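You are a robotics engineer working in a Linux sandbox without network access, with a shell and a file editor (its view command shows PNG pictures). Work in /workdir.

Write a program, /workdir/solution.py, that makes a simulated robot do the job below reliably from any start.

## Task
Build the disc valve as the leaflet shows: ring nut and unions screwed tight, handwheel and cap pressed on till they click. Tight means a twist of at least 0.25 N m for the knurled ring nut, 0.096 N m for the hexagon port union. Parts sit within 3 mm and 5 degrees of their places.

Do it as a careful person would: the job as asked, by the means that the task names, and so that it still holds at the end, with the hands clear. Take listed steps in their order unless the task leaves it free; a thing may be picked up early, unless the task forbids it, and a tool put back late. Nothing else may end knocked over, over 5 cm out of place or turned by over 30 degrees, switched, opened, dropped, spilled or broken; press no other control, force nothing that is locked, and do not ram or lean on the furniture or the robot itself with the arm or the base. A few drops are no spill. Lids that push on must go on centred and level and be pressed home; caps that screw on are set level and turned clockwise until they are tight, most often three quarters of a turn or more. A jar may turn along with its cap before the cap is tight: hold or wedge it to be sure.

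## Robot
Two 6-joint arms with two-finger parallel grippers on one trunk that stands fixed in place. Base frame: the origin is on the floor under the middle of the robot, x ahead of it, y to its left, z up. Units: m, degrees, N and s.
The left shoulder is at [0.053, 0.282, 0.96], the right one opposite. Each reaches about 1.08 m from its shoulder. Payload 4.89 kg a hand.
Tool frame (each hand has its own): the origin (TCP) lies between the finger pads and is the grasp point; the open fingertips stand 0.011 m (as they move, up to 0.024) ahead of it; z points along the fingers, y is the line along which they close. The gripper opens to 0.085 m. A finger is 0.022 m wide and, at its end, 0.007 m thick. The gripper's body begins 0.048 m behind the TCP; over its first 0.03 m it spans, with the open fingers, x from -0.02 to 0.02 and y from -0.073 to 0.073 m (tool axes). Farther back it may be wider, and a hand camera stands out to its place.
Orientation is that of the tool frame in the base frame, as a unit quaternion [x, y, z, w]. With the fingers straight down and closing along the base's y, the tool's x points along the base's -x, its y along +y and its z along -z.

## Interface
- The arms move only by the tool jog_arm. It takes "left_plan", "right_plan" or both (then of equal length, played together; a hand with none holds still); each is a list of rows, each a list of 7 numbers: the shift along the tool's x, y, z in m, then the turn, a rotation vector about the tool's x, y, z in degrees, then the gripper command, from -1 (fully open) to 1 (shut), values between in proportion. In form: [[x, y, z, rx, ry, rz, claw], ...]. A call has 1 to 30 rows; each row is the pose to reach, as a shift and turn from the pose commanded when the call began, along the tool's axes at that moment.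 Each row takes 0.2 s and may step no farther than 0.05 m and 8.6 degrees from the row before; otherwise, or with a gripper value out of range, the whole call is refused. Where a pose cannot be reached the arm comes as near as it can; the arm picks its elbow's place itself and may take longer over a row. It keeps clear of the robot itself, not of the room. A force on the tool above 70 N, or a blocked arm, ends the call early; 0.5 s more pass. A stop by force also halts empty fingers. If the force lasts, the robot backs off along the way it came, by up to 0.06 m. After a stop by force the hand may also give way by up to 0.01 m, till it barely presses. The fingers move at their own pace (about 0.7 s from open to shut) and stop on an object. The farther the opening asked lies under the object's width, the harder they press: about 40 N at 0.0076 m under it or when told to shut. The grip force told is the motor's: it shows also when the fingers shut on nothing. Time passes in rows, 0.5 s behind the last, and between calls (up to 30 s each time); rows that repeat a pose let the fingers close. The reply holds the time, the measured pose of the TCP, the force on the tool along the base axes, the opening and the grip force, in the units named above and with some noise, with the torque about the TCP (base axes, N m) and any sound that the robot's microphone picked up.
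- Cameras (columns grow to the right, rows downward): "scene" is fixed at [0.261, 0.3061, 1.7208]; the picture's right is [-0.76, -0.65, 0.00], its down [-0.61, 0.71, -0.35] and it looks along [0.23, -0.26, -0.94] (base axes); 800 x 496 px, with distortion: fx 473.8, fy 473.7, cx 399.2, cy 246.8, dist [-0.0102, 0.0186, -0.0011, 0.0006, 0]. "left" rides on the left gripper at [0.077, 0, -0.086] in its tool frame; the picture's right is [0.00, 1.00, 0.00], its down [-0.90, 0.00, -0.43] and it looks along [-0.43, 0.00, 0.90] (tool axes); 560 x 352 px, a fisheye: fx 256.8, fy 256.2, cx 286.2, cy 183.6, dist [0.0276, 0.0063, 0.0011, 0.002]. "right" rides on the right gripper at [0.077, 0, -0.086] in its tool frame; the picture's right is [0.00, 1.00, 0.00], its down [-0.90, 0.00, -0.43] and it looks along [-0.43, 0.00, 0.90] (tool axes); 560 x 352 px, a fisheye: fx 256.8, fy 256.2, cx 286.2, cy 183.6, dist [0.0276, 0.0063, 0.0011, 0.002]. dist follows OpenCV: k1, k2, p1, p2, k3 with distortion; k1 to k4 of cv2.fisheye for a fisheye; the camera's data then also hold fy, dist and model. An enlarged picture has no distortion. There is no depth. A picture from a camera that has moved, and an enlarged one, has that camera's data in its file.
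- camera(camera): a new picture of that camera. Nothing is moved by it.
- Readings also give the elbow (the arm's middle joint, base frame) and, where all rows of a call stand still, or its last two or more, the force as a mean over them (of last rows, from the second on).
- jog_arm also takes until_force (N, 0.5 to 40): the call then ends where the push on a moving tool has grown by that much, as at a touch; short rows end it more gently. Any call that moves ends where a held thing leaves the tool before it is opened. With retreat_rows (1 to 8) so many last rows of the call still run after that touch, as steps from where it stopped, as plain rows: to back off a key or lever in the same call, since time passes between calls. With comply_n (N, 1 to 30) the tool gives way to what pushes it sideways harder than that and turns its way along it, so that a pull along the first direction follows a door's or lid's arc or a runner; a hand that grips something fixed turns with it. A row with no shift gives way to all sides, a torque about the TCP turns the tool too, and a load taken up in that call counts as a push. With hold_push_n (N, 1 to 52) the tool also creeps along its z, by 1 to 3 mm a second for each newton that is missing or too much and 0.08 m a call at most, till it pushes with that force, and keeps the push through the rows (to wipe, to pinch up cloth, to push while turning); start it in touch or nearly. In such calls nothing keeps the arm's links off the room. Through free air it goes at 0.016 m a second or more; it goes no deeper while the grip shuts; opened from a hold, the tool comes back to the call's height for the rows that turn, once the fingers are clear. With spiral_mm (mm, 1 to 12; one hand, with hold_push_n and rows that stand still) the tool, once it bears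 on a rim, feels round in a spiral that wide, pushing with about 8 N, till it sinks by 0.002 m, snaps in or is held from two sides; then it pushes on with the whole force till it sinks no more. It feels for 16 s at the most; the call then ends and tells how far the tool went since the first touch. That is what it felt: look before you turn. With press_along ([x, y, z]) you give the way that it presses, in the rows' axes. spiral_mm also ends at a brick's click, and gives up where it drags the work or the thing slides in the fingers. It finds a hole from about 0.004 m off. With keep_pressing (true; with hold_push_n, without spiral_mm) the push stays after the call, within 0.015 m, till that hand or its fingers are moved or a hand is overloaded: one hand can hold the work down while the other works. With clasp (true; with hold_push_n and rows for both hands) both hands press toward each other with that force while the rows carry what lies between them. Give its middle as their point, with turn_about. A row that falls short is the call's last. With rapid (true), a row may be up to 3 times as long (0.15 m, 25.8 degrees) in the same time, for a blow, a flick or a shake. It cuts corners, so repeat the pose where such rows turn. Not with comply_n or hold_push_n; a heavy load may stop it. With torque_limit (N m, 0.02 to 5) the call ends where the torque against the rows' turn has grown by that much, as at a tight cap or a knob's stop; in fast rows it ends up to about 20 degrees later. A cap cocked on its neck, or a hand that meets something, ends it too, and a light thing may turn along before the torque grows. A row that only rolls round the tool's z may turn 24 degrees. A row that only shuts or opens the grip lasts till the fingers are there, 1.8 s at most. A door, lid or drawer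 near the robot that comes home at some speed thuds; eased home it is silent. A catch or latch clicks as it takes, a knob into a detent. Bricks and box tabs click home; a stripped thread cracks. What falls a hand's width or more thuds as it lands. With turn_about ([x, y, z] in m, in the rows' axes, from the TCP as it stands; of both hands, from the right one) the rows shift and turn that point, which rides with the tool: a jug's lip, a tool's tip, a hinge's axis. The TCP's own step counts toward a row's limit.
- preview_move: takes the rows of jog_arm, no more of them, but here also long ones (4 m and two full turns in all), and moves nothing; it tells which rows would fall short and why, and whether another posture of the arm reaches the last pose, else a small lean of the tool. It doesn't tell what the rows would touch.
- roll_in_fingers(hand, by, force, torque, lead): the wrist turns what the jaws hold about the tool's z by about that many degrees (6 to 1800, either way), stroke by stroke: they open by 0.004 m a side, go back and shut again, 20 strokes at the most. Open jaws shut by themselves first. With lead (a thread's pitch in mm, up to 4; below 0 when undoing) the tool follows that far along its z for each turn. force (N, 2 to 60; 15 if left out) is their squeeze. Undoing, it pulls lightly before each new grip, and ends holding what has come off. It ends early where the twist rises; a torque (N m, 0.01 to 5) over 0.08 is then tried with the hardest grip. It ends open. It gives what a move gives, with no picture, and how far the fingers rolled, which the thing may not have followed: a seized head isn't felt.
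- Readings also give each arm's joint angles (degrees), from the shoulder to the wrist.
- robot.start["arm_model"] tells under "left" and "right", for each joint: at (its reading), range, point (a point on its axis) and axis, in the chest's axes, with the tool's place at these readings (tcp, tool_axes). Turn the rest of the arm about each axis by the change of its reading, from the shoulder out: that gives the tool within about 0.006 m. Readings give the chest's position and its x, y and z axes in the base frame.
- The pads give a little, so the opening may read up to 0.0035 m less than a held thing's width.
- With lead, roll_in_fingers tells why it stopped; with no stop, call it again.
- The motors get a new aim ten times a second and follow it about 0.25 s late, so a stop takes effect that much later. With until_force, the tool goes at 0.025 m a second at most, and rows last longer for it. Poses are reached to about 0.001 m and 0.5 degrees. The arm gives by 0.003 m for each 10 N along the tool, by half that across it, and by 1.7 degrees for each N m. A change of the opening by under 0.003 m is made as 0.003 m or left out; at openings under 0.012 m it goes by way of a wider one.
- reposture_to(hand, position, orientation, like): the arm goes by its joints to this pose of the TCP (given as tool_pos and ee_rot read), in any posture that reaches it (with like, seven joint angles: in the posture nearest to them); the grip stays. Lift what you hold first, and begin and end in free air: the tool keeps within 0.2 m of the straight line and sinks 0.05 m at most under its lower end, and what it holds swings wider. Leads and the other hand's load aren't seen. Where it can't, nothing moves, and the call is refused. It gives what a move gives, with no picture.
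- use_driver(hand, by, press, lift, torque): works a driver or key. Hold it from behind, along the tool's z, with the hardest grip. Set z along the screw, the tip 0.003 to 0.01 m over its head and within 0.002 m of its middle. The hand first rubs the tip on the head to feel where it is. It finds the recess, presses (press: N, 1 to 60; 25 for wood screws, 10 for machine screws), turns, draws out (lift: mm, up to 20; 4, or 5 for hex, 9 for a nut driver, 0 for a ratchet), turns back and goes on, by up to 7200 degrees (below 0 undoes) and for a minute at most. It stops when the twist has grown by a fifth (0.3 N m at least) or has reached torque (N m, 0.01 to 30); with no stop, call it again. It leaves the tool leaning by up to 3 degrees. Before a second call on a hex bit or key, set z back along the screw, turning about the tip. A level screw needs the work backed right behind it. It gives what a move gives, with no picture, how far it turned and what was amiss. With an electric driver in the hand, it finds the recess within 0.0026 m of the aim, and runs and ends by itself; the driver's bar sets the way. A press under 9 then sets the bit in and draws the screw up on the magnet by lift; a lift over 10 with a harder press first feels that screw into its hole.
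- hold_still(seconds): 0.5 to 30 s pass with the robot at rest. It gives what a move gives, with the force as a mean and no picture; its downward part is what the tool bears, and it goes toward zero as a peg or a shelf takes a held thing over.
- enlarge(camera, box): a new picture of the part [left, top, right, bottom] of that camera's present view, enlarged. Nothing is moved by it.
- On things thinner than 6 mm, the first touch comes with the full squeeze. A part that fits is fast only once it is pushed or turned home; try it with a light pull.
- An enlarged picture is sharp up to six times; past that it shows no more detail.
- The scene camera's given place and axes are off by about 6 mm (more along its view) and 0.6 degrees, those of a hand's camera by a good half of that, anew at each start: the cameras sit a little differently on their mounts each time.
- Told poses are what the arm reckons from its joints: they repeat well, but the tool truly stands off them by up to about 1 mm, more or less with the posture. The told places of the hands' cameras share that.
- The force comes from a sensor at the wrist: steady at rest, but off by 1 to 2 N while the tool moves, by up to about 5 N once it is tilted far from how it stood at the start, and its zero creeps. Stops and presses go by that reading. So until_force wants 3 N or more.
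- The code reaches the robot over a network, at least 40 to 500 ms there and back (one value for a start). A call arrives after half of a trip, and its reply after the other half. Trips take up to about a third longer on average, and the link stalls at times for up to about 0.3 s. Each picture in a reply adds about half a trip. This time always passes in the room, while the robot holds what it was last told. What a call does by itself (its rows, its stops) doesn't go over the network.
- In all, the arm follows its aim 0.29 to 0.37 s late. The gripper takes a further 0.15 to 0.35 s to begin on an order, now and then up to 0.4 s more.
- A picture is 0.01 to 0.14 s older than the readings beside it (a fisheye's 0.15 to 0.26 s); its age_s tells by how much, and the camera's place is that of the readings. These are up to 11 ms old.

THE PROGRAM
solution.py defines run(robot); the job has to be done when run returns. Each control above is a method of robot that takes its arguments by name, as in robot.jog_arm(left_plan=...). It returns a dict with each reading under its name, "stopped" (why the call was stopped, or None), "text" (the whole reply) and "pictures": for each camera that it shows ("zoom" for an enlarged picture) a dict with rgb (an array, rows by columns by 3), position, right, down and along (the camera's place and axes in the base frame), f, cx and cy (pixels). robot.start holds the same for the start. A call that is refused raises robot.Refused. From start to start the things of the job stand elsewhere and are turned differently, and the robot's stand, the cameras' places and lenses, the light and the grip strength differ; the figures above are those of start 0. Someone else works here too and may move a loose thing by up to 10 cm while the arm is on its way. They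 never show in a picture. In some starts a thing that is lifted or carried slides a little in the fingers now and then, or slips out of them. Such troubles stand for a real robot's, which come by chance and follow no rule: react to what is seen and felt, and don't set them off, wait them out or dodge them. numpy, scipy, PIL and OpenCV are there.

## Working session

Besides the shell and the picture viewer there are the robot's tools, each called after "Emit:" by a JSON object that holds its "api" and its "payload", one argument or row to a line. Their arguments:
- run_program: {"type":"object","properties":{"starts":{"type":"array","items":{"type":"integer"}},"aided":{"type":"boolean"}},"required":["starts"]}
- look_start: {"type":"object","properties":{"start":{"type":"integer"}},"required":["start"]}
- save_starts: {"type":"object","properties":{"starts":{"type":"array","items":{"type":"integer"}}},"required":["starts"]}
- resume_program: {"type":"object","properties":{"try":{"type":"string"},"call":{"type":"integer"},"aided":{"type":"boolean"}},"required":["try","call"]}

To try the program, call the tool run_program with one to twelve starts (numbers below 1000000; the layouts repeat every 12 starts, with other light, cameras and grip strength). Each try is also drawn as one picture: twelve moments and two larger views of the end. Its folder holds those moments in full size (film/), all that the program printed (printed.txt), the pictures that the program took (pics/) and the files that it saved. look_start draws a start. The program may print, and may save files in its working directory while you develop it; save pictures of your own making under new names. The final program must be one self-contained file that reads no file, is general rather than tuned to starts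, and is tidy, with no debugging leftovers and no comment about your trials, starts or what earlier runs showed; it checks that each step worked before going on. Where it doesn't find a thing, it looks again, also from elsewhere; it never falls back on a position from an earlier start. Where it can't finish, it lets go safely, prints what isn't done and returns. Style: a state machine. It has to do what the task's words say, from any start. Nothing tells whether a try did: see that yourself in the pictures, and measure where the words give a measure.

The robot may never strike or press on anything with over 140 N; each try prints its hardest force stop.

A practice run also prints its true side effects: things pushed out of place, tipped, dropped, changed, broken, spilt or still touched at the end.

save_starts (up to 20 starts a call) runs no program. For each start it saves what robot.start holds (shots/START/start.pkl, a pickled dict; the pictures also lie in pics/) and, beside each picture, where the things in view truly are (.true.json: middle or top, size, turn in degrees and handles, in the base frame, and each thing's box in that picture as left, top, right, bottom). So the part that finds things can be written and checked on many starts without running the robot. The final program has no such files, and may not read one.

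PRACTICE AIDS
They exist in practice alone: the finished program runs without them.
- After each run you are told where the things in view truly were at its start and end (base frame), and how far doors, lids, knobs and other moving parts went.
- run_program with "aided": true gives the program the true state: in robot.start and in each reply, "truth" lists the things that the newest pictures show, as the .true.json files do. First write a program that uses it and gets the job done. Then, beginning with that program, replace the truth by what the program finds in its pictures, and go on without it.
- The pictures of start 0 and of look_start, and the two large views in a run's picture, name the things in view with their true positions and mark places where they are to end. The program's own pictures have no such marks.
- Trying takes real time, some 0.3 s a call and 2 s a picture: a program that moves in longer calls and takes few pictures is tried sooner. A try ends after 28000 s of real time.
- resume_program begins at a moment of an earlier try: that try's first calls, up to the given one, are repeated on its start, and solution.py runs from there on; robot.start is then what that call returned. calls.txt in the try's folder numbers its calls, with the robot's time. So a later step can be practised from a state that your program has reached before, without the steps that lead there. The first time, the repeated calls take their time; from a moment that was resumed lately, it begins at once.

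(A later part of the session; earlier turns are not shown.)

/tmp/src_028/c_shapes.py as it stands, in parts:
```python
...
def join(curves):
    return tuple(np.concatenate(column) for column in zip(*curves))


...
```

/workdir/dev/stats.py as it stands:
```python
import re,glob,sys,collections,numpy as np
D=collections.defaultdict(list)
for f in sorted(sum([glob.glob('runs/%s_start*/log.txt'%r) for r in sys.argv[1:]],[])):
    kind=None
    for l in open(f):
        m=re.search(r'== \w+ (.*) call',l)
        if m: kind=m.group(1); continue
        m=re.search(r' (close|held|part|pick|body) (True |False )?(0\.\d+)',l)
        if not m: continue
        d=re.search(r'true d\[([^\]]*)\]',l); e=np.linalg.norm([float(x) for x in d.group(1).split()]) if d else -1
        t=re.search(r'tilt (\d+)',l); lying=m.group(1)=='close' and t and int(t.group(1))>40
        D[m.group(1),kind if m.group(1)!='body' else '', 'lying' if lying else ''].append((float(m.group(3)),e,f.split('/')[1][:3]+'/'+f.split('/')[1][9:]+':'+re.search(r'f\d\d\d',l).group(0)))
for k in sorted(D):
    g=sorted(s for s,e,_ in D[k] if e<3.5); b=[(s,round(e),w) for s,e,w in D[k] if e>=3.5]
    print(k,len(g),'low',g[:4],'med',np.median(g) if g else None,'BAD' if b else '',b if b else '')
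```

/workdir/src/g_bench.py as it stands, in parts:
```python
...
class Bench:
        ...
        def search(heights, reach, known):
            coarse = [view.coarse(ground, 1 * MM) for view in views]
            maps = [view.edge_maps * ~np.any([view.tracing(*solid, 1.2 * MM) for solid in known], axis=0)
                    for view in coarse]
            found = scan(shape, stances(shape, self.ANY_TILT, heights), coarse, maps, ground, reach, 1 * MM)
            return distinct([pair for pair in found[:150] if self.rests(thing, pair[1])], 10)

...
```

Emit:
{"api": "run_program", "payload": {
  "starts": [48,54,58,59,60,62,63,64],
  "aided": true
}}

```text
start 48: the program ran to its end; ended at 1072 s after 488 calls; force stops 0; side effects: none; picture: runs/029_start48/film.png
truly, at the start (base frame, m): blue valve body middle [0.514, 0.05, 0.759], turned -134.0 degrees; white valve seat middle [0.604, 0.021, 0.761], turned 126.0 degrees; slotted valve spindle middle [0.566, -0.141, 0.781], turned -24.0 degrees; bronze thrust bearing middle [0.423, 0.047, 0.763], turned -79.0 degrees; brass valve bonnet middle [0.614, -0.093, 0.771], turned 148.0 degrees; knurled ring nut middle [0.363, 0.124, 0.747], turned 145.0 degrees; hexagon port union middle [0.431, 0.141, 0.749], turned 135.0 degrees; hexagon port union middle [0.314, 0.056, 0.748], turned 37.0 degrees; red valve handwheel middle [0.484, -0.091, 0.765], turned 135.0 degrees; white handwheel cap middle [0.474, 0.213, 0.748], turned 29.0 degrees; steel plug gauge middle [0.547, 0.229, 0.78], turned 169.0 degrees; steel ring gauge middle [0.619, 0.308, 0.751], turned -121.0 degrees; wooden gauge case middle [0.704, 0.136, 0.753], turned -135.0 degrees; black kit board middle [0.587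, -0.066, 0.748], turned -135.0 degrees; disc valve leaflet middle [0.778, -0.127, 0.873], turned -135.0 degrees; black kit board middle [0.434, 0.088, 0.748], turned -135.0 degrees
truly, at the end (base frame, m): blue valve body middle [0.513, 0.052, 0.759], turned -143.0 degrees; white valve seat middle [0.513, 0.052, 0.761], turned 59.0 degrees; slotted valve spindle middle [0.513, 0.052, 0.791], turned -34.0 degrees; bronze thrust bearing middle [0.513, 0.052, 0.777], turned -81.0 degrees; brass valve bonnet middle [0.513, 0.052, 0.787], turned 132.0 degrees; knurled ring nut middle [0.513, 0.052, 0.78], turned -80.0 degrees; hexagon port union middle [0.47, 0.019, 0.771], turned 28.0 degrees; hexagon port union middle [0.556, 0.084, 0.771], turned -128.0 degrees; red valve handwheel middle [0.513, 0.052, 0.822], turned 142.0 degrees; white handwheel cap middle [0.513, 0.052, 0.833], turned 21.0 degrees; black kit board middle [0.434, 0.088, 0.748], turned -135.0 degrees; black kit board middle [0.587, -0.066, 0.748], turned -135.0 degrees; steel plug gauge middle [0.547, 0.229, 0.78], turned 169.0 degrees; wooden gauge case middle [0.704, 0.136, 0.753], turned -135.0 degrees; disc valve leaflet middle [0.778, -0.127, 0.873], turned -135.0 degrees; steel ring gauge middle [0.619, 0.308, 0.751], turned -121.0 degrees
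The valve is built.
clock 1071.9 calls 488 real 2386 rss 377

start 54: the program ran to its end; ended at 1057 s after 558 calls; force stops 0; side effects: none; picture: runs/029_start54/film.png
truly, at the start (base frame, m): blue valve body middle [0.464, 0.09, 0.759], turned 47.0 degrees; white valve seat middle [0.632, 0.002, 0.761], turned -25.0 degrees; slotted valve spindle middle [0.536, -0.094, 0.781], turned -24.0 degrees; bronze thrust bearing middle [0.373, 0.212, 0.747], turned 87.0 degrees; brass valve bonnet middle [0.584, -0.046, 0.771], turned 148.0 degrees; knurled ring nut middle [0.578, 0.052, 0.763], turned 65.0 degrees; hexagon port union middle [0.473, 0.238, 0.748], turned 24.0 degrees; hexagon port union middle [0.464, 0.186, 0.75], turned 40.0 degrees; red valve handwheel middle [0.285, 0.105, 0.749], turned -108.0 degrees; white handwheel cap middle [0.335, 0.167, 0.748], turned 47.0 degrees; steel plug gauge middle [0.512, 0.264, 0.78], turned 169.0 degrees; steel ring gauge middle [0.584, 0.344, 0.751], turned -121.0 degrees; disc valve leaflet middle [0.742, -0.092, 0.873], turned -135.0 degrees; wooden gauge case middle [0.669, 0.171, 0.753], turned -135.0 degrees; black kit board middle [0.557, -0.019, 0.748], turned -135.0 degrees; black kit board middle [0.391, 0.129, 0.748], turned -135.0 degrees
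truly, at the end (base frame, m): blue valve body middle [0.466, 0.092, 0.759], turned 41.0 degrees; white valve seat middle [0.466, 0.092, 0.761], turned -86.0 degrees; slotted valve spindle middle [0.466, 0.092, 0.791], turned -26.0 degrees; bronze thrust bearing middle [0.466, 0.092, 0.777], turned 79.0 degrees; brass valve bonnet middle [0.465, 0.092, 0.787], turned 86.0 degrees; knurled ring nut middle [0.466, 0.092, 0.78], turned -152.0 degrees; hexagon port union middle [0.506, 0.127, 0.771], turned 102.0 degrees; hexagon port union middle [0.425, 0.057, 0.771], turned -148.0 degrees; red valve handwheel middle [0.466, 0.092, 0.822], turned -95.0 degrees; white handwheel cap middle [0.466, 0.092, 0.834], turned 48.0 degrees; black kit board middle [0.391, 0.129, 0.748], turned -135.0 degrees; steel plug gauge middle [0.512, 0.264, 0.78], turned 169.0 degrees; black kit board middle [0.557, -0.019, 0.748], turned -135.0 degrees; wooden gauge case middle [0.669, 0.171, 0.753], turned -135.0 degrees; steel ring gauge middle [0.584, 0.344, 0.751], turned -121.0 degrees; disc valve leaflet middle [0.742, -0.092, 0.873], turned -135.0 degrees
place: the bonnet has left the fingers
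place: the port union has left the fingers
The valve is built.
clock 1057.3 calls 558 real 2325 rss 509

start 58: the program ran to its end; ended at 961 s after 503 calls; force stops 0; side effects: none; picture: runs/029_start58/film.png
truly, at the start (base frame, m): blue valve body middle [0.532, 0.059, 0.759], turned -135.0 degrees; white valve seat middle [0.482, -0.041, 0.745], turned 45.0 degrees; slotted valve spindle middle [0.601, -0.106, 0.781], turned -24.0 degrees; bronze thrust bearing middle [0.55, 0.226, 0.747], turned -48.0 degrees; brass valve bonnet middle [0.649, -0.058, 0.771], turned 148.0 degrees; knurled ring nut middle [0.607, 0.033, 0.763], turned -146.0 degrees; hexagon port union middle [0.505, 0.168, 0.748], turned 145.0 degrees; hexagon port union middle [0.395, 0.171, 0.748], turned -59.0 degrees; red valve handwheel middle [0.549, -0.055, 0.765], turned 61.0 degrees; white handwheel cap middle [0.414, 0.025, 0.748], turned 121.0 degrees; steel plug gauge middle [0.583, 0.264, 0.78], turned 169.0 degrees; wooden gauge case middle [0.74, 0.171, 0.753], turned -135.0 degrees; steel ring gauge middle [0.655, 0.344, 0.751], turned -121.0 degrees; black kit board middle [0.622, -0.031, 0.748], turned -135.0 degrees; disc valve leaflet middle [0.812, -0.096, 0.873], turned -135.0 degrees; black kit board middle [0.439, 0.158, 0.748], turned -134.0 degrees
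truly, at the end (base frame, m): blue valve body middle [0.532, 0.059, 0.759], turned -138.0 degrees; white valve seat middle [0.532, 0.059, 0.761], turned -25.0 degrees; slotted valve spindle middle [0.532, 0.058, 0.791], turned -32.0 degrees; bronze thrust bearing middle [0.532, 0.058, 0.777], turned -97.0 degrees; brass valve bonnet middle [0.532, 0.059, 0.787], turned 152.0 degrees; knurled ring nut middle [0.532, 0.059, 0.78], turned 10.0 degrees; hexagon port union middle [0.492, 0.022, 0.771], turned -150.0 degrees; hexagon port union middle [0.572, 0.095, 0.771], turned -128.0 degrees; red valve handwheel middle [0.532, 0.058, 0.822], turned 53.0 degrees; white handwheel cap middle [0.532, 0.059, 0.834], turned 123.0 degrees; black kit board middle [0.44, 0.158, 0.748], turned -134.0 degrees; black kit board middle [0.622, -0.031, 0.748], turned -135.0 degrees; steel plug gauge middle [0.583, 0.264, 0.78], turned 169.0 degrees; wooden gauge case middle [0.74, 0.171, 0.753], turned -135.0 degrees; disc valve leaflet middle [0.812, -0.096, 0.873], turned -135.0 degrees; steel ring gauge middle [0.655, 0.344, 0.751], turned -121.0 degrees
place: the spindle does not go in
place: the handwheel does not go in
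The valve is built.
clock 960.9 calls 503 real 2243 rss 365

start 59: the program ran to its end; ended at 1057 s after 496 calls; force stops 0; side effects: none; picture: runs/029_start59/film.png
truly, at the start (base frame, m): blue valve body middle [0.477, 0.027, 0.759], turned 54.0 degrees; white valve seat middle [0.627, -0.08, 0.761], turned -25.0 degrees; slotted valve spindle middle [0.53, -0.177, 0.781], turned -24.0 degrees; bronze thrust bearing middle [0.329, 0.072, 0.747], turned -105.0 degrees; brass valve bonnet middle [0.578, -0.128, 0.771], turned 148.0 degrees; knurled ring nut middle [0.576, -0.017, 0.763], turned -8.0 degrees; hexagon port union middle [0.37, 0.102, 0.748], turned 155.0 degrees; hexagon port union middle [0.402, 0.16, 0.748], turned -55.0 degrees; red valve handwheel middle [0.36, -0.013, 0.765], turned -142.0 degrees; white handwheel cap middle [0.457, 0.183, 0.748], turned -72.0 degrees; steel plug gauge middle [0.512, 0.194, 0.78], turned 169.0 degrees; steel ring gauge middle [0.584, 0.273, 0.751], turned -121.0 degrees; wooden gauge case middle [0.669, 0.101, 0.753], turned -135.0 degrees; disc valve leaflet middle [0.742, -0.162, 0.873], turned -135.0 degrees; black kit board middle [0.552, -0.102, 0.748], turned -135.0 degrees; black kit board middle [0.391, 0.059, 0.748], turned -135.0 degrees
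truly, at the end (base frame, m): blue valve body middle [0.475, 0.026, 0.759], turned 46.0 degrees; white valve seat middle [0.475, 0.026, 0.761], turned -81.0 degrees; slotted valve spindle middle [0.475, 0.026, 0.791], turned -39.0 degrees; bronze thrust bearing middle [0.475, 0.026, 0.777], turned -120.0 degrees; brass valve bonnet middle [0.475, 0.027, 0.787], turned 142.0 degrees; knurled ring nut middle [0.475, 0.026, 0.78], turned 125.0 degrees; hexagon port union middle [0.438, -0.012, 0.771], turned -152.0 degrees; hexagon port union middle [0.513, 0.065, 0.771], turned 43.0 degrees; red valve handwheel middle [0.475, 0.026, 0.822], turned -120.0 degrees; white handwheel cap middle [0.475, 0.026, 0.833], turned -76.0 degrees; black kit board middle [0.391, 0.059, 0.748], turned -135.0 degrees; steel plug gauge middle [0.512, 0.194, 0.78], turned 169.0 degrees; black kit board middle [0.552, -0.102, 0.748], turned -135.0 degrees; wooden gauge case middle [0.669, 0.101, 0.753], turned -135.0 degrees; disc valve leaflet middle [0.742, -0.162, 0.873], turned -135.0 degrees; steel ring gauge middle [0.584, 0.273, 0.751], turned -121.0 degrees
The valve is built.
clock 1056.5 calls 496 real 2258 rss 510

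start 60: the program ran to its end; ended at 1209 s after 543 calls; force stops 0; side effects: none; picture: runs/029_start60/film.png
truly, at the start (base frame, m): blue valve body middle [0.514, 0.05, 0.759], turned -134.0 degrees; white valve seat middle [0.604, 0.021, 0.761], turned 126.0 degrees; slotted valve spindle middle [0.566, -0.141, 0.781], turned -24.0 degrees; bronze thrust bearing middle [0.422, 0.047, 0.763], turned -79.0 degrees; brass valve bonnet middle [0.614, -0.093, 0.771], turned 148.0 degrees; knurled ring nut middle [0.363, 0.124, 0.747], turned 145.0 degrees; hexagon port union middle [0.431, 0.141, 0.749], turned 135.0 degrees; hexagon port union middle [0.314, 0.056, 0.748], turned 37.0 degrees; red valve handwheel middle [0.484, -0.09, 0.765], turned 136.0 degrees; white handwheel cap middle [0.474, 0.214, 0.748], turned 29.0 degrees; steel plug gauge middle [0.547, 0.229, 0.78], turned 169.0 degrees; steel ring gauge middle [0.619, 0.309, 0.751], turned -121.0 degrees; wooden gauge case middle [0.704, 0.136, 0.753], turned -135.0 degrees; disc valve leaflet middle [0.778, -0.127, 0.873], turned -135.0 degrees; black kit board middle [0.587, -0.066, 0.748], turned -135.0 degrees; black kit board middle [0.434, 0.088, 0.748], turned -135.0 degrees
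truly, at the end (base frame, m): blue valve body middle [0.516, 0.05, 0.759], turned -138.0 degrees; white valve seat middle [0.516, 0.05, 0.761], turned 64.0 degrees; slotted valve spindle middle [0.516, 0.05, 0.791], turned -30.0 degrees; bronze thrust bearing middle [0.516, 0.05, 0.777], turned -76.0 degrees; brass valve bonnet middle [0.516, 0.05, 0.787], turned 100.0 degrees; knurled ring nut middle [0.516, 0.05, 0.78], turned -73.0 degrees; hexagon port union middle [0.476, 0.014, 0.771], turned -32.0 degrees; hexagon port union middle [0.556, 0.086, 0.771], turned -136.0 degrees; red valve handwheel middle [0.516, 0.05, 0.822], turned 177.0 degrees; white handwheel cap middle [0.516, 0.05, 0.833], turned 32.0 degrees; black kit board middle [0.434, 0.088, 0.748], turned -135.0 degrees; black kit board middle [0.587, -0.066, 0.748], turned -135.0 degrees; steel plug gauge middle [0.547, 0.229, 0.78], turned 169.0 degrees; wooden gauge case middle [0.704, 0.136, 0.753], turned -135.0 degrees; disc valve leaflet middle [0.778, -0.127, 0.873], turned -135.0 degrees; steel ring gauge middle [0.619, 0.309, 0.751], turned -121.0 degrees
place: the bonnet has left the fingers
The valve is built.
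clock 1209.1 calls 543 real 2495 rss 486

start 62: the program ran to its end; ended at 918 s after 492 calls; force stops 0; side effects: none; picture: runs/029_start62/film.png
truly, at the start (base frame, m): blue valve body middle [0.47, -0.007, 0.759], turned -136.0 degrees; white valve seat middle [0.626, -0.081, 0.761], turned -25.0 degrees; slotted valve spindle middle [0.53, -0.177, 0.781], turned -24.0 degrees; bronze thrust bearing middle [0.307, 0.057, 0.747], turned -110.0 degrees; brass valve bonnet middle [0.578, -0.129, 0.771], turned 148.0 degrees; knurled ring nut middle [0.564, -0.011, 0.763], turned 42.0 degrees; hexagon port union middle [0.356, 0.123, 0.748], turned 27.0 degrees; hexagon port union middle [0.474, 0.079, 0.748], turned -35.0 degrees; red valve handwheel middle [0.432, 0.155, 0.758], turned -54.0 degrees; white handwheel cap middle [0.369, -0.049, 0.748], turned 61.0 degrees; disc valve leaflet middle [0.742, -0.162, 0.873], turned -135.0 degrees; black kit board middle [0.552, -0.102, 0.748], turned -135.0 degrees; steel plug gauge middle [0.512, 0.194, 0.78], turned 169.0 degrees; steel ring gauge middle [0.584, 0.273, 0.751], turned -121.0 degrees; wooden gauge case middle [0.669, 0.1, 0.753], turned -135.0 degrees; black kit board middle [0.391, 0.059, 0.748], turned -135.0 degrees
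truly, at the end (base frame, m): blue valve body middle [0.468, -0.003, 0.759], turned -140.0 degrees; white valve seat middle [0.468, -0.003, 0.761], turned 17.0 degrees; slotted valve spindle middle [0.468, -0.002, 0.791], turned -21.0 degrees; bronze thrust bearing middle [0.468, -0.002, 0.777], turned -114.0 degrees; brass valve bonnet middle [0.468, -0.002, 0.787], turned 142.0 degrees; knurled ring nut middle [0.468, -0.003, 0.78], turned 67.0 degrees; hexagon port union middle [0.509, 0.032, 0.771], turned -87.0 degrees; hexagon port union middle [0.426, -0.037, 0.771], turned 92.0 degrees; red valve handwheel middle [0.468, -0.002, 0.822], turned -127.0 degrees; white handwheel cap middle [0.468, -0.002, 0.833], turned 61.0 degrees; black kit board middle [0.391, 0.059, 0.748], turned -135.0 degrees; black kit board middle [0.552, -0.102, 0.748], turned -135.0 degrees; steel plug gauge middle [0.512, 0.194, 0.78], turned 169.0 degrees; wooden gauge case middle [0.669, 0.1, 0.753], turned -135.0 degrees; disc valve leaflet middle [0.742, -0.162, 0.873], turned -135.0 degrees; steel ring gauge middle [0.584, 0.273, 0.751], turned -121.0 degrees
The valve is built.
clock 917.7 calls 492 real 2224 rss 365

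start 63: the program ran to its end; ended at 907 s after 483 calls; force stops 0; side effects: none; picture: runs/029_start63/film.png
truly, at the start (base frame, m): blue valve body middle [0.467, -0.001, 0.759], turned 39.0 degrees; white valve seat middle [0.557, 0.064, 0.745], turned -112.0 degrees; slotted valve spindle middle [0.566, -0.141, 0.781], turned -24.0 degrees; bronze thrust bearing middle [0.523, 0.125, 0.747], turned -38.0 degrees; brass valve bonnet middle [0.614, -0.093, 0.771], turned 148.0 degrees; knurled ring nut middle [0.609, 0.005, 0.763], turned 64.0 degrees; hexagon port union middle [0.446, 0.206, 0.748], turned -161.0 degrees; hexagon port union middle [0.366, 0.096, 0.748], turned -42.0 degrees; red valve handwheel middle [0.513, -0.091, 0.765], turned 61.0 degrees; white handwheel cap middle [0.369, 0.017, 0.748], turned 75.0 degrees; steel plug gauge middle [0.547, 0.229, 0.78], turned 169.0 degrees; disc valve leaflet middle [0.778, -0.127, 0.873], turned -135.0 degrees; black kit board middle [0.587, -0.066, 0.748], turned -135.0 degrees; black kit board middle [0.426, 0.094, 0.748], turned -135.0 degrees; wooden gauge case middle [0.704, 0.136, 0.753], turned -135.0 degrees; steel ring gauge middle [0.619, 0.308, 0.751], turned -121.0 degrees
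truly, at the end (base frame, m): blue valve body middle [0.466, 0.002, 0.759], turned 37.0 degrees; white valve seat middle [0.466, 0.002, 0.761], turned -74.0 degrees; slotted valve spindle middle [0.466, 0.002, 0.791], turned -31.0 degrees; bronze thrust bearing middle [0.466, 0.002, 0.777], turned -53.0 degrees; brass valve bonnet middle [0.466, 0.002, 0.787], turned 143.0 degrees; knurled ring nut middle [0.466, 0.002, 0.78], turned 96.0 degrees; hexagon port union middle [0.509, 0.034, 0.771], turned -83.0 degrees; hexagon port union middle [0.422, -0.03, 0.771], turned -23.0 degrees; red valve handwheel middle [0.466, 0.002, 0.822], turned 51.0 degrees; white handwheel cap middle [0.466, 0.002, 0.833], turned 157.0 degrees; black kit board middle [0.426, 0.094, 0.748], turned -135.0 degrees; black kit board middle [0.587, -0.066, 0.748], turned -135.0 degrees; steel plug gauge middle [0.547, 0.229, 0.78], turned 169.0 degrees; wooden gauge case middle [0.704, 0.136, 0.753], turned -135.0 degrees; disc valve leaflet middle [0.778, -0.127, 0.873], turned -135.0 degrees; steel ring gauge middle [0.619, 0.308, 0.751], turned -121.0 degrees
The valve is built.
clock 907.4 calls 483 real 2120 rss 365

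start 64: the program ran to its end; ended at 1024 s after 489 calls; force stops 0; side effects: none; picture: runs/029_start64/film.png
truly, at the start (base frame, m): blue valve body middle [0.558, 0.142, 0.759], turned -136.0 degrees; white valve seat middle [0.688, 0.058, 0.761], turned -25.0 degrees; slotted valve spindle middle [0.593, -0.039, 0.781], turned -24.0 degrees; bronze thrust bearing middle [0.528, 0.329, 0.747], turned 166.0 degrees; brass valve bonnet middle [0.64, 0.009, 0.771], turned 148.0 degrees; knurled ring nut middle [0.419, 0.12, 0.756], turned -53.0 degrees; hexagon port union middle [0.475, 0.132, 0.748], turned 115.0 degrees; hexagon port union middle [0.389, 0.193, 0.748], turned 16.0 degrees; red valve handwheel middle [0.533, 0.018, 0.765], turned 13.0 degrees; white handwheel cap middle [0.333, 0.176, 0.748], turned 179.0 degrees; steel plug gauge middle [0.583, 0.335, 0.78], turned 169.0 degrees; steel ring gauge middle [0.655, 0.414, 0.751], turned -121.0 degrees; wooden gauge case middle [0.74, 0.242, 0.753], turned -135.0 degrees; black kit board middle [0.465, 0.2, 0.748], turned -138.0 degrees; disc valve leaflet middle [0.813, -0.021, 0.873], turned -135.0 degrees; black kit board middle [0.613, 0.036, 0.748], turned -134.0 degrees
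truly, at the end (base frame, m): blue valve body middle [0.558, 0.143, 0.759], turned -142.0 degrees; white valve seat middle [0.558, 0.143, 0.761], turned -104.0 degrees; slotted valve spindle middle [0.558, 0.143, 0.791], turned -30.0 degrees; bronze thrust bearing middle [0.558, 0.143, 0.777], turned 154.0 degrees; brass valve bonnet middle [0.558, 0.144, 0.787], turned 136.0 degrees; knurled ring nut middle [0.558, 0.143, 0.78], turned 112.0 degrees; hexagon port union middle [0.516, 0.11, 0.771], turned -77.0 degrees; hexagon port union middle [0.601, 0.176, 0.771], turned -127.0 degrees; red valve handwheel middle [0.558, 0.143, 0.822], turned 22.0 degrees; white handwheel cap middle [0.558, 0.143, 0.833], turned -159.0 degrees; black kit board middle [0.465, 0.2, 0.748], turned -138.0 degrees; black kit board middle [0.613, 0.036, 0.748], turned -134.0 degrees; steel plug gauge middle [0.583, 0.335, 0.78], turned 169.0 degrees; wooden gauge case middle [0.74, 0.242, 0.753], turned -135.0 degrees; disc valve leaflet middle [0.813, -0.021, 0.873], turned -135.0 degrees; steel ring gauge middle [0.655, 0.414, 0.751], turned -121.0 degrees
The valve is built.
clock 1024.2 calls 489 real 2243 rss 365
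```

```bash
cd /workdir; cp -r src /tmp/src_029; grep -v "screw\|twist_to\|bear_down\|    f0\|stock" runs/029_start58/log.txt | cut -c1-170 | awk '/== inspect spindle/,/== inspect bearing/'; grep -v "screw\|twist_to\|    f0\|stock" runs/029_start58/log.txt | cut -c1-170 | awk '/== inspect handwheel/,/== finish/'
```

```text
 101.8 == inspect spindle call 51 real 198 rss 365
 107.3     close 0.60 f015 moved [-0.1  0.1  0.8] tilt 0 foot 7.8  true d[-0.2  0.7  0.1] tilt 0
 107.3     plan w12+14 lean 0 fit
 107.3 == pick spindle call 55 real 209 rss 365
 113.8     pick 0.66 [0.2 0.2 0.1] f016
 117.2     feel False [-0.1 -0.3  0.4] F [ 0.5 -0.3  0.4]
 118.8 == place spindle call 60 real 223 rss 365
 122.6     held True 0.53 f017 [ 0.3 -0.3 -0.9] 0.3 deg w 12.0  true d[-1.2  0.4  0.8] tilt 0
 122.6     body True 0.70 f018 [-0.1 -0.1  0.4] 45.2  true d[-0.2  0.2  0.4] tilt 0
 128.8    ! jog_arm stopped in row 10 (left hand): the force on the tool changed by as much as was asked; the commanded pose now l
 128.8     feel True [ 0.3  0.1 13.1] F [ 0.9 -0.5 -0.7]
 130.1 == place spindle call 66 real 245 rss 365
 131.5     held True 0.55 f019 [ 0.2 -0.  -0.4] 0.2 deg w 12.0  true d[-0.4  1.   1.4] tilt 0
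 131.5     body True 0.72 f020 [ 0.3 -0.   0.3] 45.2  true d[-0.9  0.1  0.4] tilt 0
 137.8     feel False [-0.1  0.4  3.2] F [-1.1  1.1  5.6]
 140.7 == check spindle call 73 real 268 rss 365
 143.3     body True 0.75 f021 [-0.   0.2  0.1] 45.2  true d[-1.   0.4  0.4] tilt 0
 143.3     part True 0.59 f022 [ 0.3  0.1 18.8] tilt 0.1 spin -1  true d[-0.7  0.6  1.2] tilt 0
 143.3 == inspect bearing call 76 real 276 rss 365
 854.3 == inspect handwheel call 434 real 1971 rss 365
 860.9     close 0.76 f093 moved [ 0.2 -0.1 -0.6] tilt 0 foot 15.1  true d[-0.4  0.3 -0. ] tilt 0
 860.9     plan w42+14 lean 0 fit
 860.9 == pick handwheel call 438 real 1984 rss 365
 864.4     pick 0.79 [-0.1  0.2  0.4] f094
 868.0     feel False [-0.1  0.4 -0.1] F [ 0.1  0.3 -0.1]
 870.1 == place handwheel call 443 real 1999 rss 365
 873.9     held True 0.65 f095 [ 0.2  0.2 -0.7] 0.1 deg w 42.0  true d[-0.8 -0.1 -0.1] tilt 0
 873.9     body True 0.79 f096 [-0.2  0.3  0.4] 42.3  true d[-0.4  0.3  0.4] tilt 0
 878.8    ! jog_arm stopped in row 9 (left hand): the force on the tool changed by as much as was asked; the commanded pose now li
 878.8     feel True [ 0.1 -0.2  5.7] F [0.5 0.2 1. ]
 880.2 == place handwheel call 449 real 2032 rss 365
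 881.5     held True 0.66 f097 [0.1 0.  3.9] 0.5 deg w 41.6  true d[-0.3  0.1  0.1] tilt 1
 881.5     body True 0.79 f098 [ 0.1 -0.2  0.3] 42.3  true d[-0.3  0.1  0.4] tilt 0
 887.8     feel False [-0.   0.   1.6] F [0.5 0.2 4.4]
 890.8 == check handwheel call 456 real 2066 rss 365
 893.1     body True 0.77 f099 [-0.1  0.1  0.2] 42.3  true d[-0.4  0.2  0.4] tilt 0
 893.1     part True 0.79 f100 [-0.2 -0.1 72.8] tilt 0.1 spin 11  true d[-0.4 -0.1 -0.3] tilt 0
 893.1 == press handwheel call 459 real 2075 rss 365
 901.2    ! jog_arm stopped in row 5 (left hand): the force on the tool changed by as much as was asked; the commanded pose now li
 901.2     feel True [-0.3  0.4  3.6] F [0.5 0.4 0.4]
 903.4     bear_down True yaw -47.5>-47.5 z 116.0 F [-2.4  2.  15. ] T 0.000 w 8.0
 905.5    ! jog_arm  heard: snap
 905.5     bear_down True yaw -47.5>-47.5 z 114.9 F [-5.1  4.2 31.7] T 0.010 w 8.0
 907.7     bear_down True yaw -47.5>-47.5 z 114.9 F [-4.   3.9 32.7] T 0.000 w 8.0
 908.9     short glide <genexpr> [14.6  0.1]
 910.0 == check handwheel call 468 real 2125 rss 365
 911.4     body True 0.75 f101 [0.2 0.1 0.3] 42.3  true d[-0.2  0.3  0.4] tilt 0
 911.4     part True 0.78 f102 [-0.1 -0.2 72.4] tilt 0.1 spin 11  true d[-0.1  1.1  0.3] tilt 0
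 911.4 == inspect cap call 471 real 2132 rss 365
 919.3     close 0.74 f103 moved [0.8 0.8 0.2] tilt 0 foot -0.0  true d[-0.7  0.1 -0.1] tilt 0
 919.3     plan w24+14 lean 0 fit
 919.3 == pick cap call 475 real 2145 rss 365
 922.8     pick 0.80 [-0.1 -0.2  0.1] f104
 926.4     feel False [0.2 0.1 0.1] F [ 0.3  0.5 -0.3]
 927.7 == place cap call 480 real 2158 rss 365
 931.7     held True 0.56 f105 [-0.1  0.3  0.1] 0.3 deg w 23.9  true d[-0.2 -0.2  0.7] tilt 1
 931.7     body True 0.82 f106 [-0.3 -0.3  0.3] 42.2  true d[-0.5  0.   0.4] tilt 0
 936.5     feel False [ 0.3 -0.1  0.8] F [0.1 0.1 0.7]
 937.9    ! jog_arm  heard: snap
 939.0 == check cap call 487 real 2186 rss 365
 941.2     body True 0.79 f107 [0.3 0.3 0.3] 42.3  true d[-0.2  0.3  0.4] tilt 0
 941.2     part True 0.84 f108 [ 0.  -0.1 87.2] tilt 0.3 spin 0  true d[-0.2  0.3  1.2] tilt 0
 941.2 == press cap call 490 real 2194 rss 365
 948.5    ! jog_arm stopped in row 4 (left hand): the force on the tool changed by as much as was asked; the commanded pose now li
 948.5     feel True [-0.1  0.   2.7] F [0.5 0.3 1.2]
 950.6     bear_down True yaw -47.9>-47.9 z 125.7 F [-0.7  0.8  7.5] T 0.000 w 4.8
 952.8     bear_down True yaw -47.9>-47.9 z 125.7 F [-2.4  1.8 16.5] T 0.010 w 4.8
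 955.0     bear_down True yaw -47.9>-47.9 z 125.7 F [-2.4  1.8 16.7] T 0.010 w 4.8
 956.1     short glide <genexpr> [7.8 0.2]
 957.1 == check cap call 499 real 2235 rss 365
 958.5     body True 0.79 f109 [-0.1 -0.   0.2] 42.3  true d[-0.4  0.3  0.4] tilt 0
 958.5     part True 0.82 f110 [ 0.1 -0.1 87.6] tilt 0.3 spin -4  true d[-0.2  0.3  1.5] tilt 0
 958.5 == finish  call 502 real 2241 rss 365
```

```bash
cd /workdir; cat > dev/sumry.py <<'E'
import re,glob,sys
for f in sorted(glob.glob('runs/%s_start*/log.txt'%sys.argv[1])):
    st=None; tw={}; snaps=[]; order=[]; odd=[]; n=0
    for l in open(f):
        m=re.search(r'== (\w+) (.*) call (\d+)',l)
        if m:
            st=m.groups()
            if st[0] in('confirm','survey','recover','give_up'): order.append(st[0][0])
            if st[0]=='tighten': n+=1
        m=re.search(r'twist_to .* T (\S+)',l)
        if m: tw.setdefault((n,st[1][:4]),[]).append(float(m.group(1)))
        if 'heard' in l and re.search('snap|click|crack',l): snaps.append(st[0][:2]+':'+st[1][:4]+('!CRACK' if 'crack' in l else ''))
        if re.search('blocked|passed its limit',l): odd.append(st)
    print(f[5:-8],''.join(order),[(k[1],sorted(v)[-3],max(v),len(v)) for k,v in tw.items()],snaps,odd)
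E
python3 dev/sumry.py 029; python3 dev/stats.py 029 | cut -c1-250
```

```text
029_start48 s [('ring', 0.37, 0.48, 8), ('port', 0.178, 0.178, 21), ('port', 0.168, 0.228, 13)] ['pr:hand', 'pr:cap'] []
029_start54 sccrsrsc [('ring', 0.435, 0.475, 9), ('port', 0.167, 0.177, 21), ('port', 0.163, 0.163, 16)] ['pr:hand', 'pl:cap'] []
029_start58 sc [('ring', 0.383, 0.403, 7), ('port', 0.16, 0.16, 15), ('port', 0.178, 0.198, 13)] ['pr:hand', 'pl:cap'] []
029_start59 scscc [('ring', 0.4, 0.46, 9), ('port', 0.16, 0.17, 18), ('port', 0.16, 0.16, 9)] ['pr:hand', 'pl:cap'] []
029_start60 sccrs [('ring', 0.405, 0.525, 8), ('port', 0.16, 0.17, 19), ('port', 0.165, 0.185, 15)] ['pr:hand', 'pr:cap'] []
029_start62 scc [('ring', 0.378, 0.617, 13), ('port', 0.165, 0.185, 17), ('port', 0.168, 0.228, 19)] ['pr:hand', 'pr:cap'] []
029_start63 scc [('ring', 0.37, 0.58, 12), ('port', 0.163, 0.182, 9), ('port', 0.167, 0.167, 20)] ['pr:hand', 'pr:cap'] []
029_start64 sc [('ring', 0.478, 0.568, 10), ('port', 0.165, 0.175, 9), ('port', 0.17, 0.2, 12)] ['pr:hand', 'pr:cap'] []
('body', '', '') 274 low [0.55, 0.55, 0.55, 0.56] med 0.72  
('close', 'bearing', '') 10 low [0.59, 0.6, 0.62, 0.62] med 0.62  
('close', 'bonnet', '') 10 low [0.6, 0.61, 0.64, 0.64] med 0.65  
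('close', 'cap', '') 8 low [0.57, 0.59, 0.64, 0.68] med 0.685  
('close', 'handwheel', '') 8 low [0.62, 0.68, 0.71, 0.72] med 0.735  
('close', 'port union', '') 17 low [0.52, 0.54, 0.55, 0.56] med 0.62  
('close', 'port union', 'lying') 30 low [0.4, 0.41, 0.42, 0.42] med 0.48  
('close', 'ring nut', '') 8 low [0.59, 0.59, 0.63, 0.7] med 0.705  
('close', 'seat', '') 10 low [0.58, 0.59, 0.6, 0.61] med 0.66  
('close', 'seat', 'lying') 11 low [0.45, 0.46, 0.46, 0.48] med 0.5  
('close', 'spindle', '') 8 low [0.54, 0.54, 0.55, 0.56] med 0.56  
('held', 'bearing', '') 8 low [0.54, 0.6, 0.61, 0.62] med 0.62  
('held', 'bonnet', '') 8 low [0.67, 0.68, 0.69, 0.69] med 0.705  
('held', 'cap', '') 8 low [0.52, 0.54, 0.54, 0.56] med 0.56  
('held', 'handwheel', '') 9 low [0.61, 0.65, 0.65, 0.65] med 0.66  
('held', 'port union', '') 45 low [0.47, 0.49, 0.5, 0.5] med 0.61  
('held', 'ring nut', '') 8 low [0.62, 0.64, 0.65, 0.67] med 0.675  
('held', 'seat', '') 8 low [0.67, 0.68, 0.69, 0.69] med 0.695  
('held', 'spindle', '') 9 low [0.48, 0.51, 0.51, 0.51] med 0.53  
('part', 'bearing', '') 8 low [0.68, 0.69, 0.78, 0.79] med 0.795  
('part', 'bonnet', '') 8 low [0.73, 0.73, 0.73, 0.74] med 0.75  
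('part', 'cap', '') 16 low [0.73, 0.77, 0.79, 0.8] med 0.81  
('part', 'handwheel', '') 16 low [0.78, 0.78, 0.78, 0.79] med 0.8200000000000001  
('part', 'port union', '') 96 low [0.59, 0.61, 0.63, 0.64] med 0.71  
('part', 'ring nut', '') 40 low [0.61, 0.62, 0.62, 0.65] med 0.76  
('part', 'seat', '') 8 low [0.68, 0.73, 0.74, 0.75] med 0.75  
('part', 'spindle', '') 8 low [0.54, 0.58, 0.59, 0.59] med 0.595  
('pick', 'bearing', '') 9 low [0.03, 0.62, 0.64, 0.7] med 0.71  
('pick', 'bonnet', '') 10 low [0.71, 0.71, 0.72, 0.73] med 0.74  
('pick', 'cap', '') 8 low [0.68, 0.69, 0.7, 0.76] med 0.78  
('pick', 'handwheel', '') 8 low [0.69, 0.7, 0.78, 0.79] med 0.79  
('pick', 'port union', '') 46 low [0.29, 0.45, 0.45, 0.48] med 0.555  
('pick', 'ring nut', '') 8 low [0.71, 0.77, 0.8, 0.81] med 0.815  
('pick', 'seat', '') 8 low [0.72, 0.73, 0.75, 0.76] med 0.76  
('pick', 'spindle', '') 8 low [0.62, 0.63, 0.63, 0.64] med 0.65  
```

```bash
cd /workdir; ls; wc -l src/*.py; cat dev/mk.sh; df -h /workdir /tmp | cat; free -m
```

```text
__pycache__
dev
pics
runs
shots
solution.py
src
start0
   127 src/a_base.py
    80 src/b_kin.py
   299 src/c_shapes.py
   328 src/d_vision.py
    81 src/e_parts.py
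   180 src/f_hand.py
   305 src/g_bench.py
   359 src/h_plan.py
   499 src/i_job.py
  2258 total
#!/bin/sh
# mk.sh            -> dev build with hooks ; mk.sh final ; mk.sh RUN CALL -> resume build
cd /workdir
if [ "$1" = final ]; then cat src/*.py > solution.py; else cat src/*.py dev/hook.py > solution.py; fi
if [ -n "$2" ]; then echo "RESUME=('$1',$2)" >> solution.py; fi
python3 -m py_compile solution.py && wc -l solution.py
Filesystem      Size  Used Avail Use% Mounted on
/dev/vda        252G  6.4G   75G   8% /
/dev/vda        252G  6.4G   75G   8% /
               total        used        free      shared  buff/cache   available
Mem:            3984         352        3490          13         387        3631
Swap:              0           0           0
```

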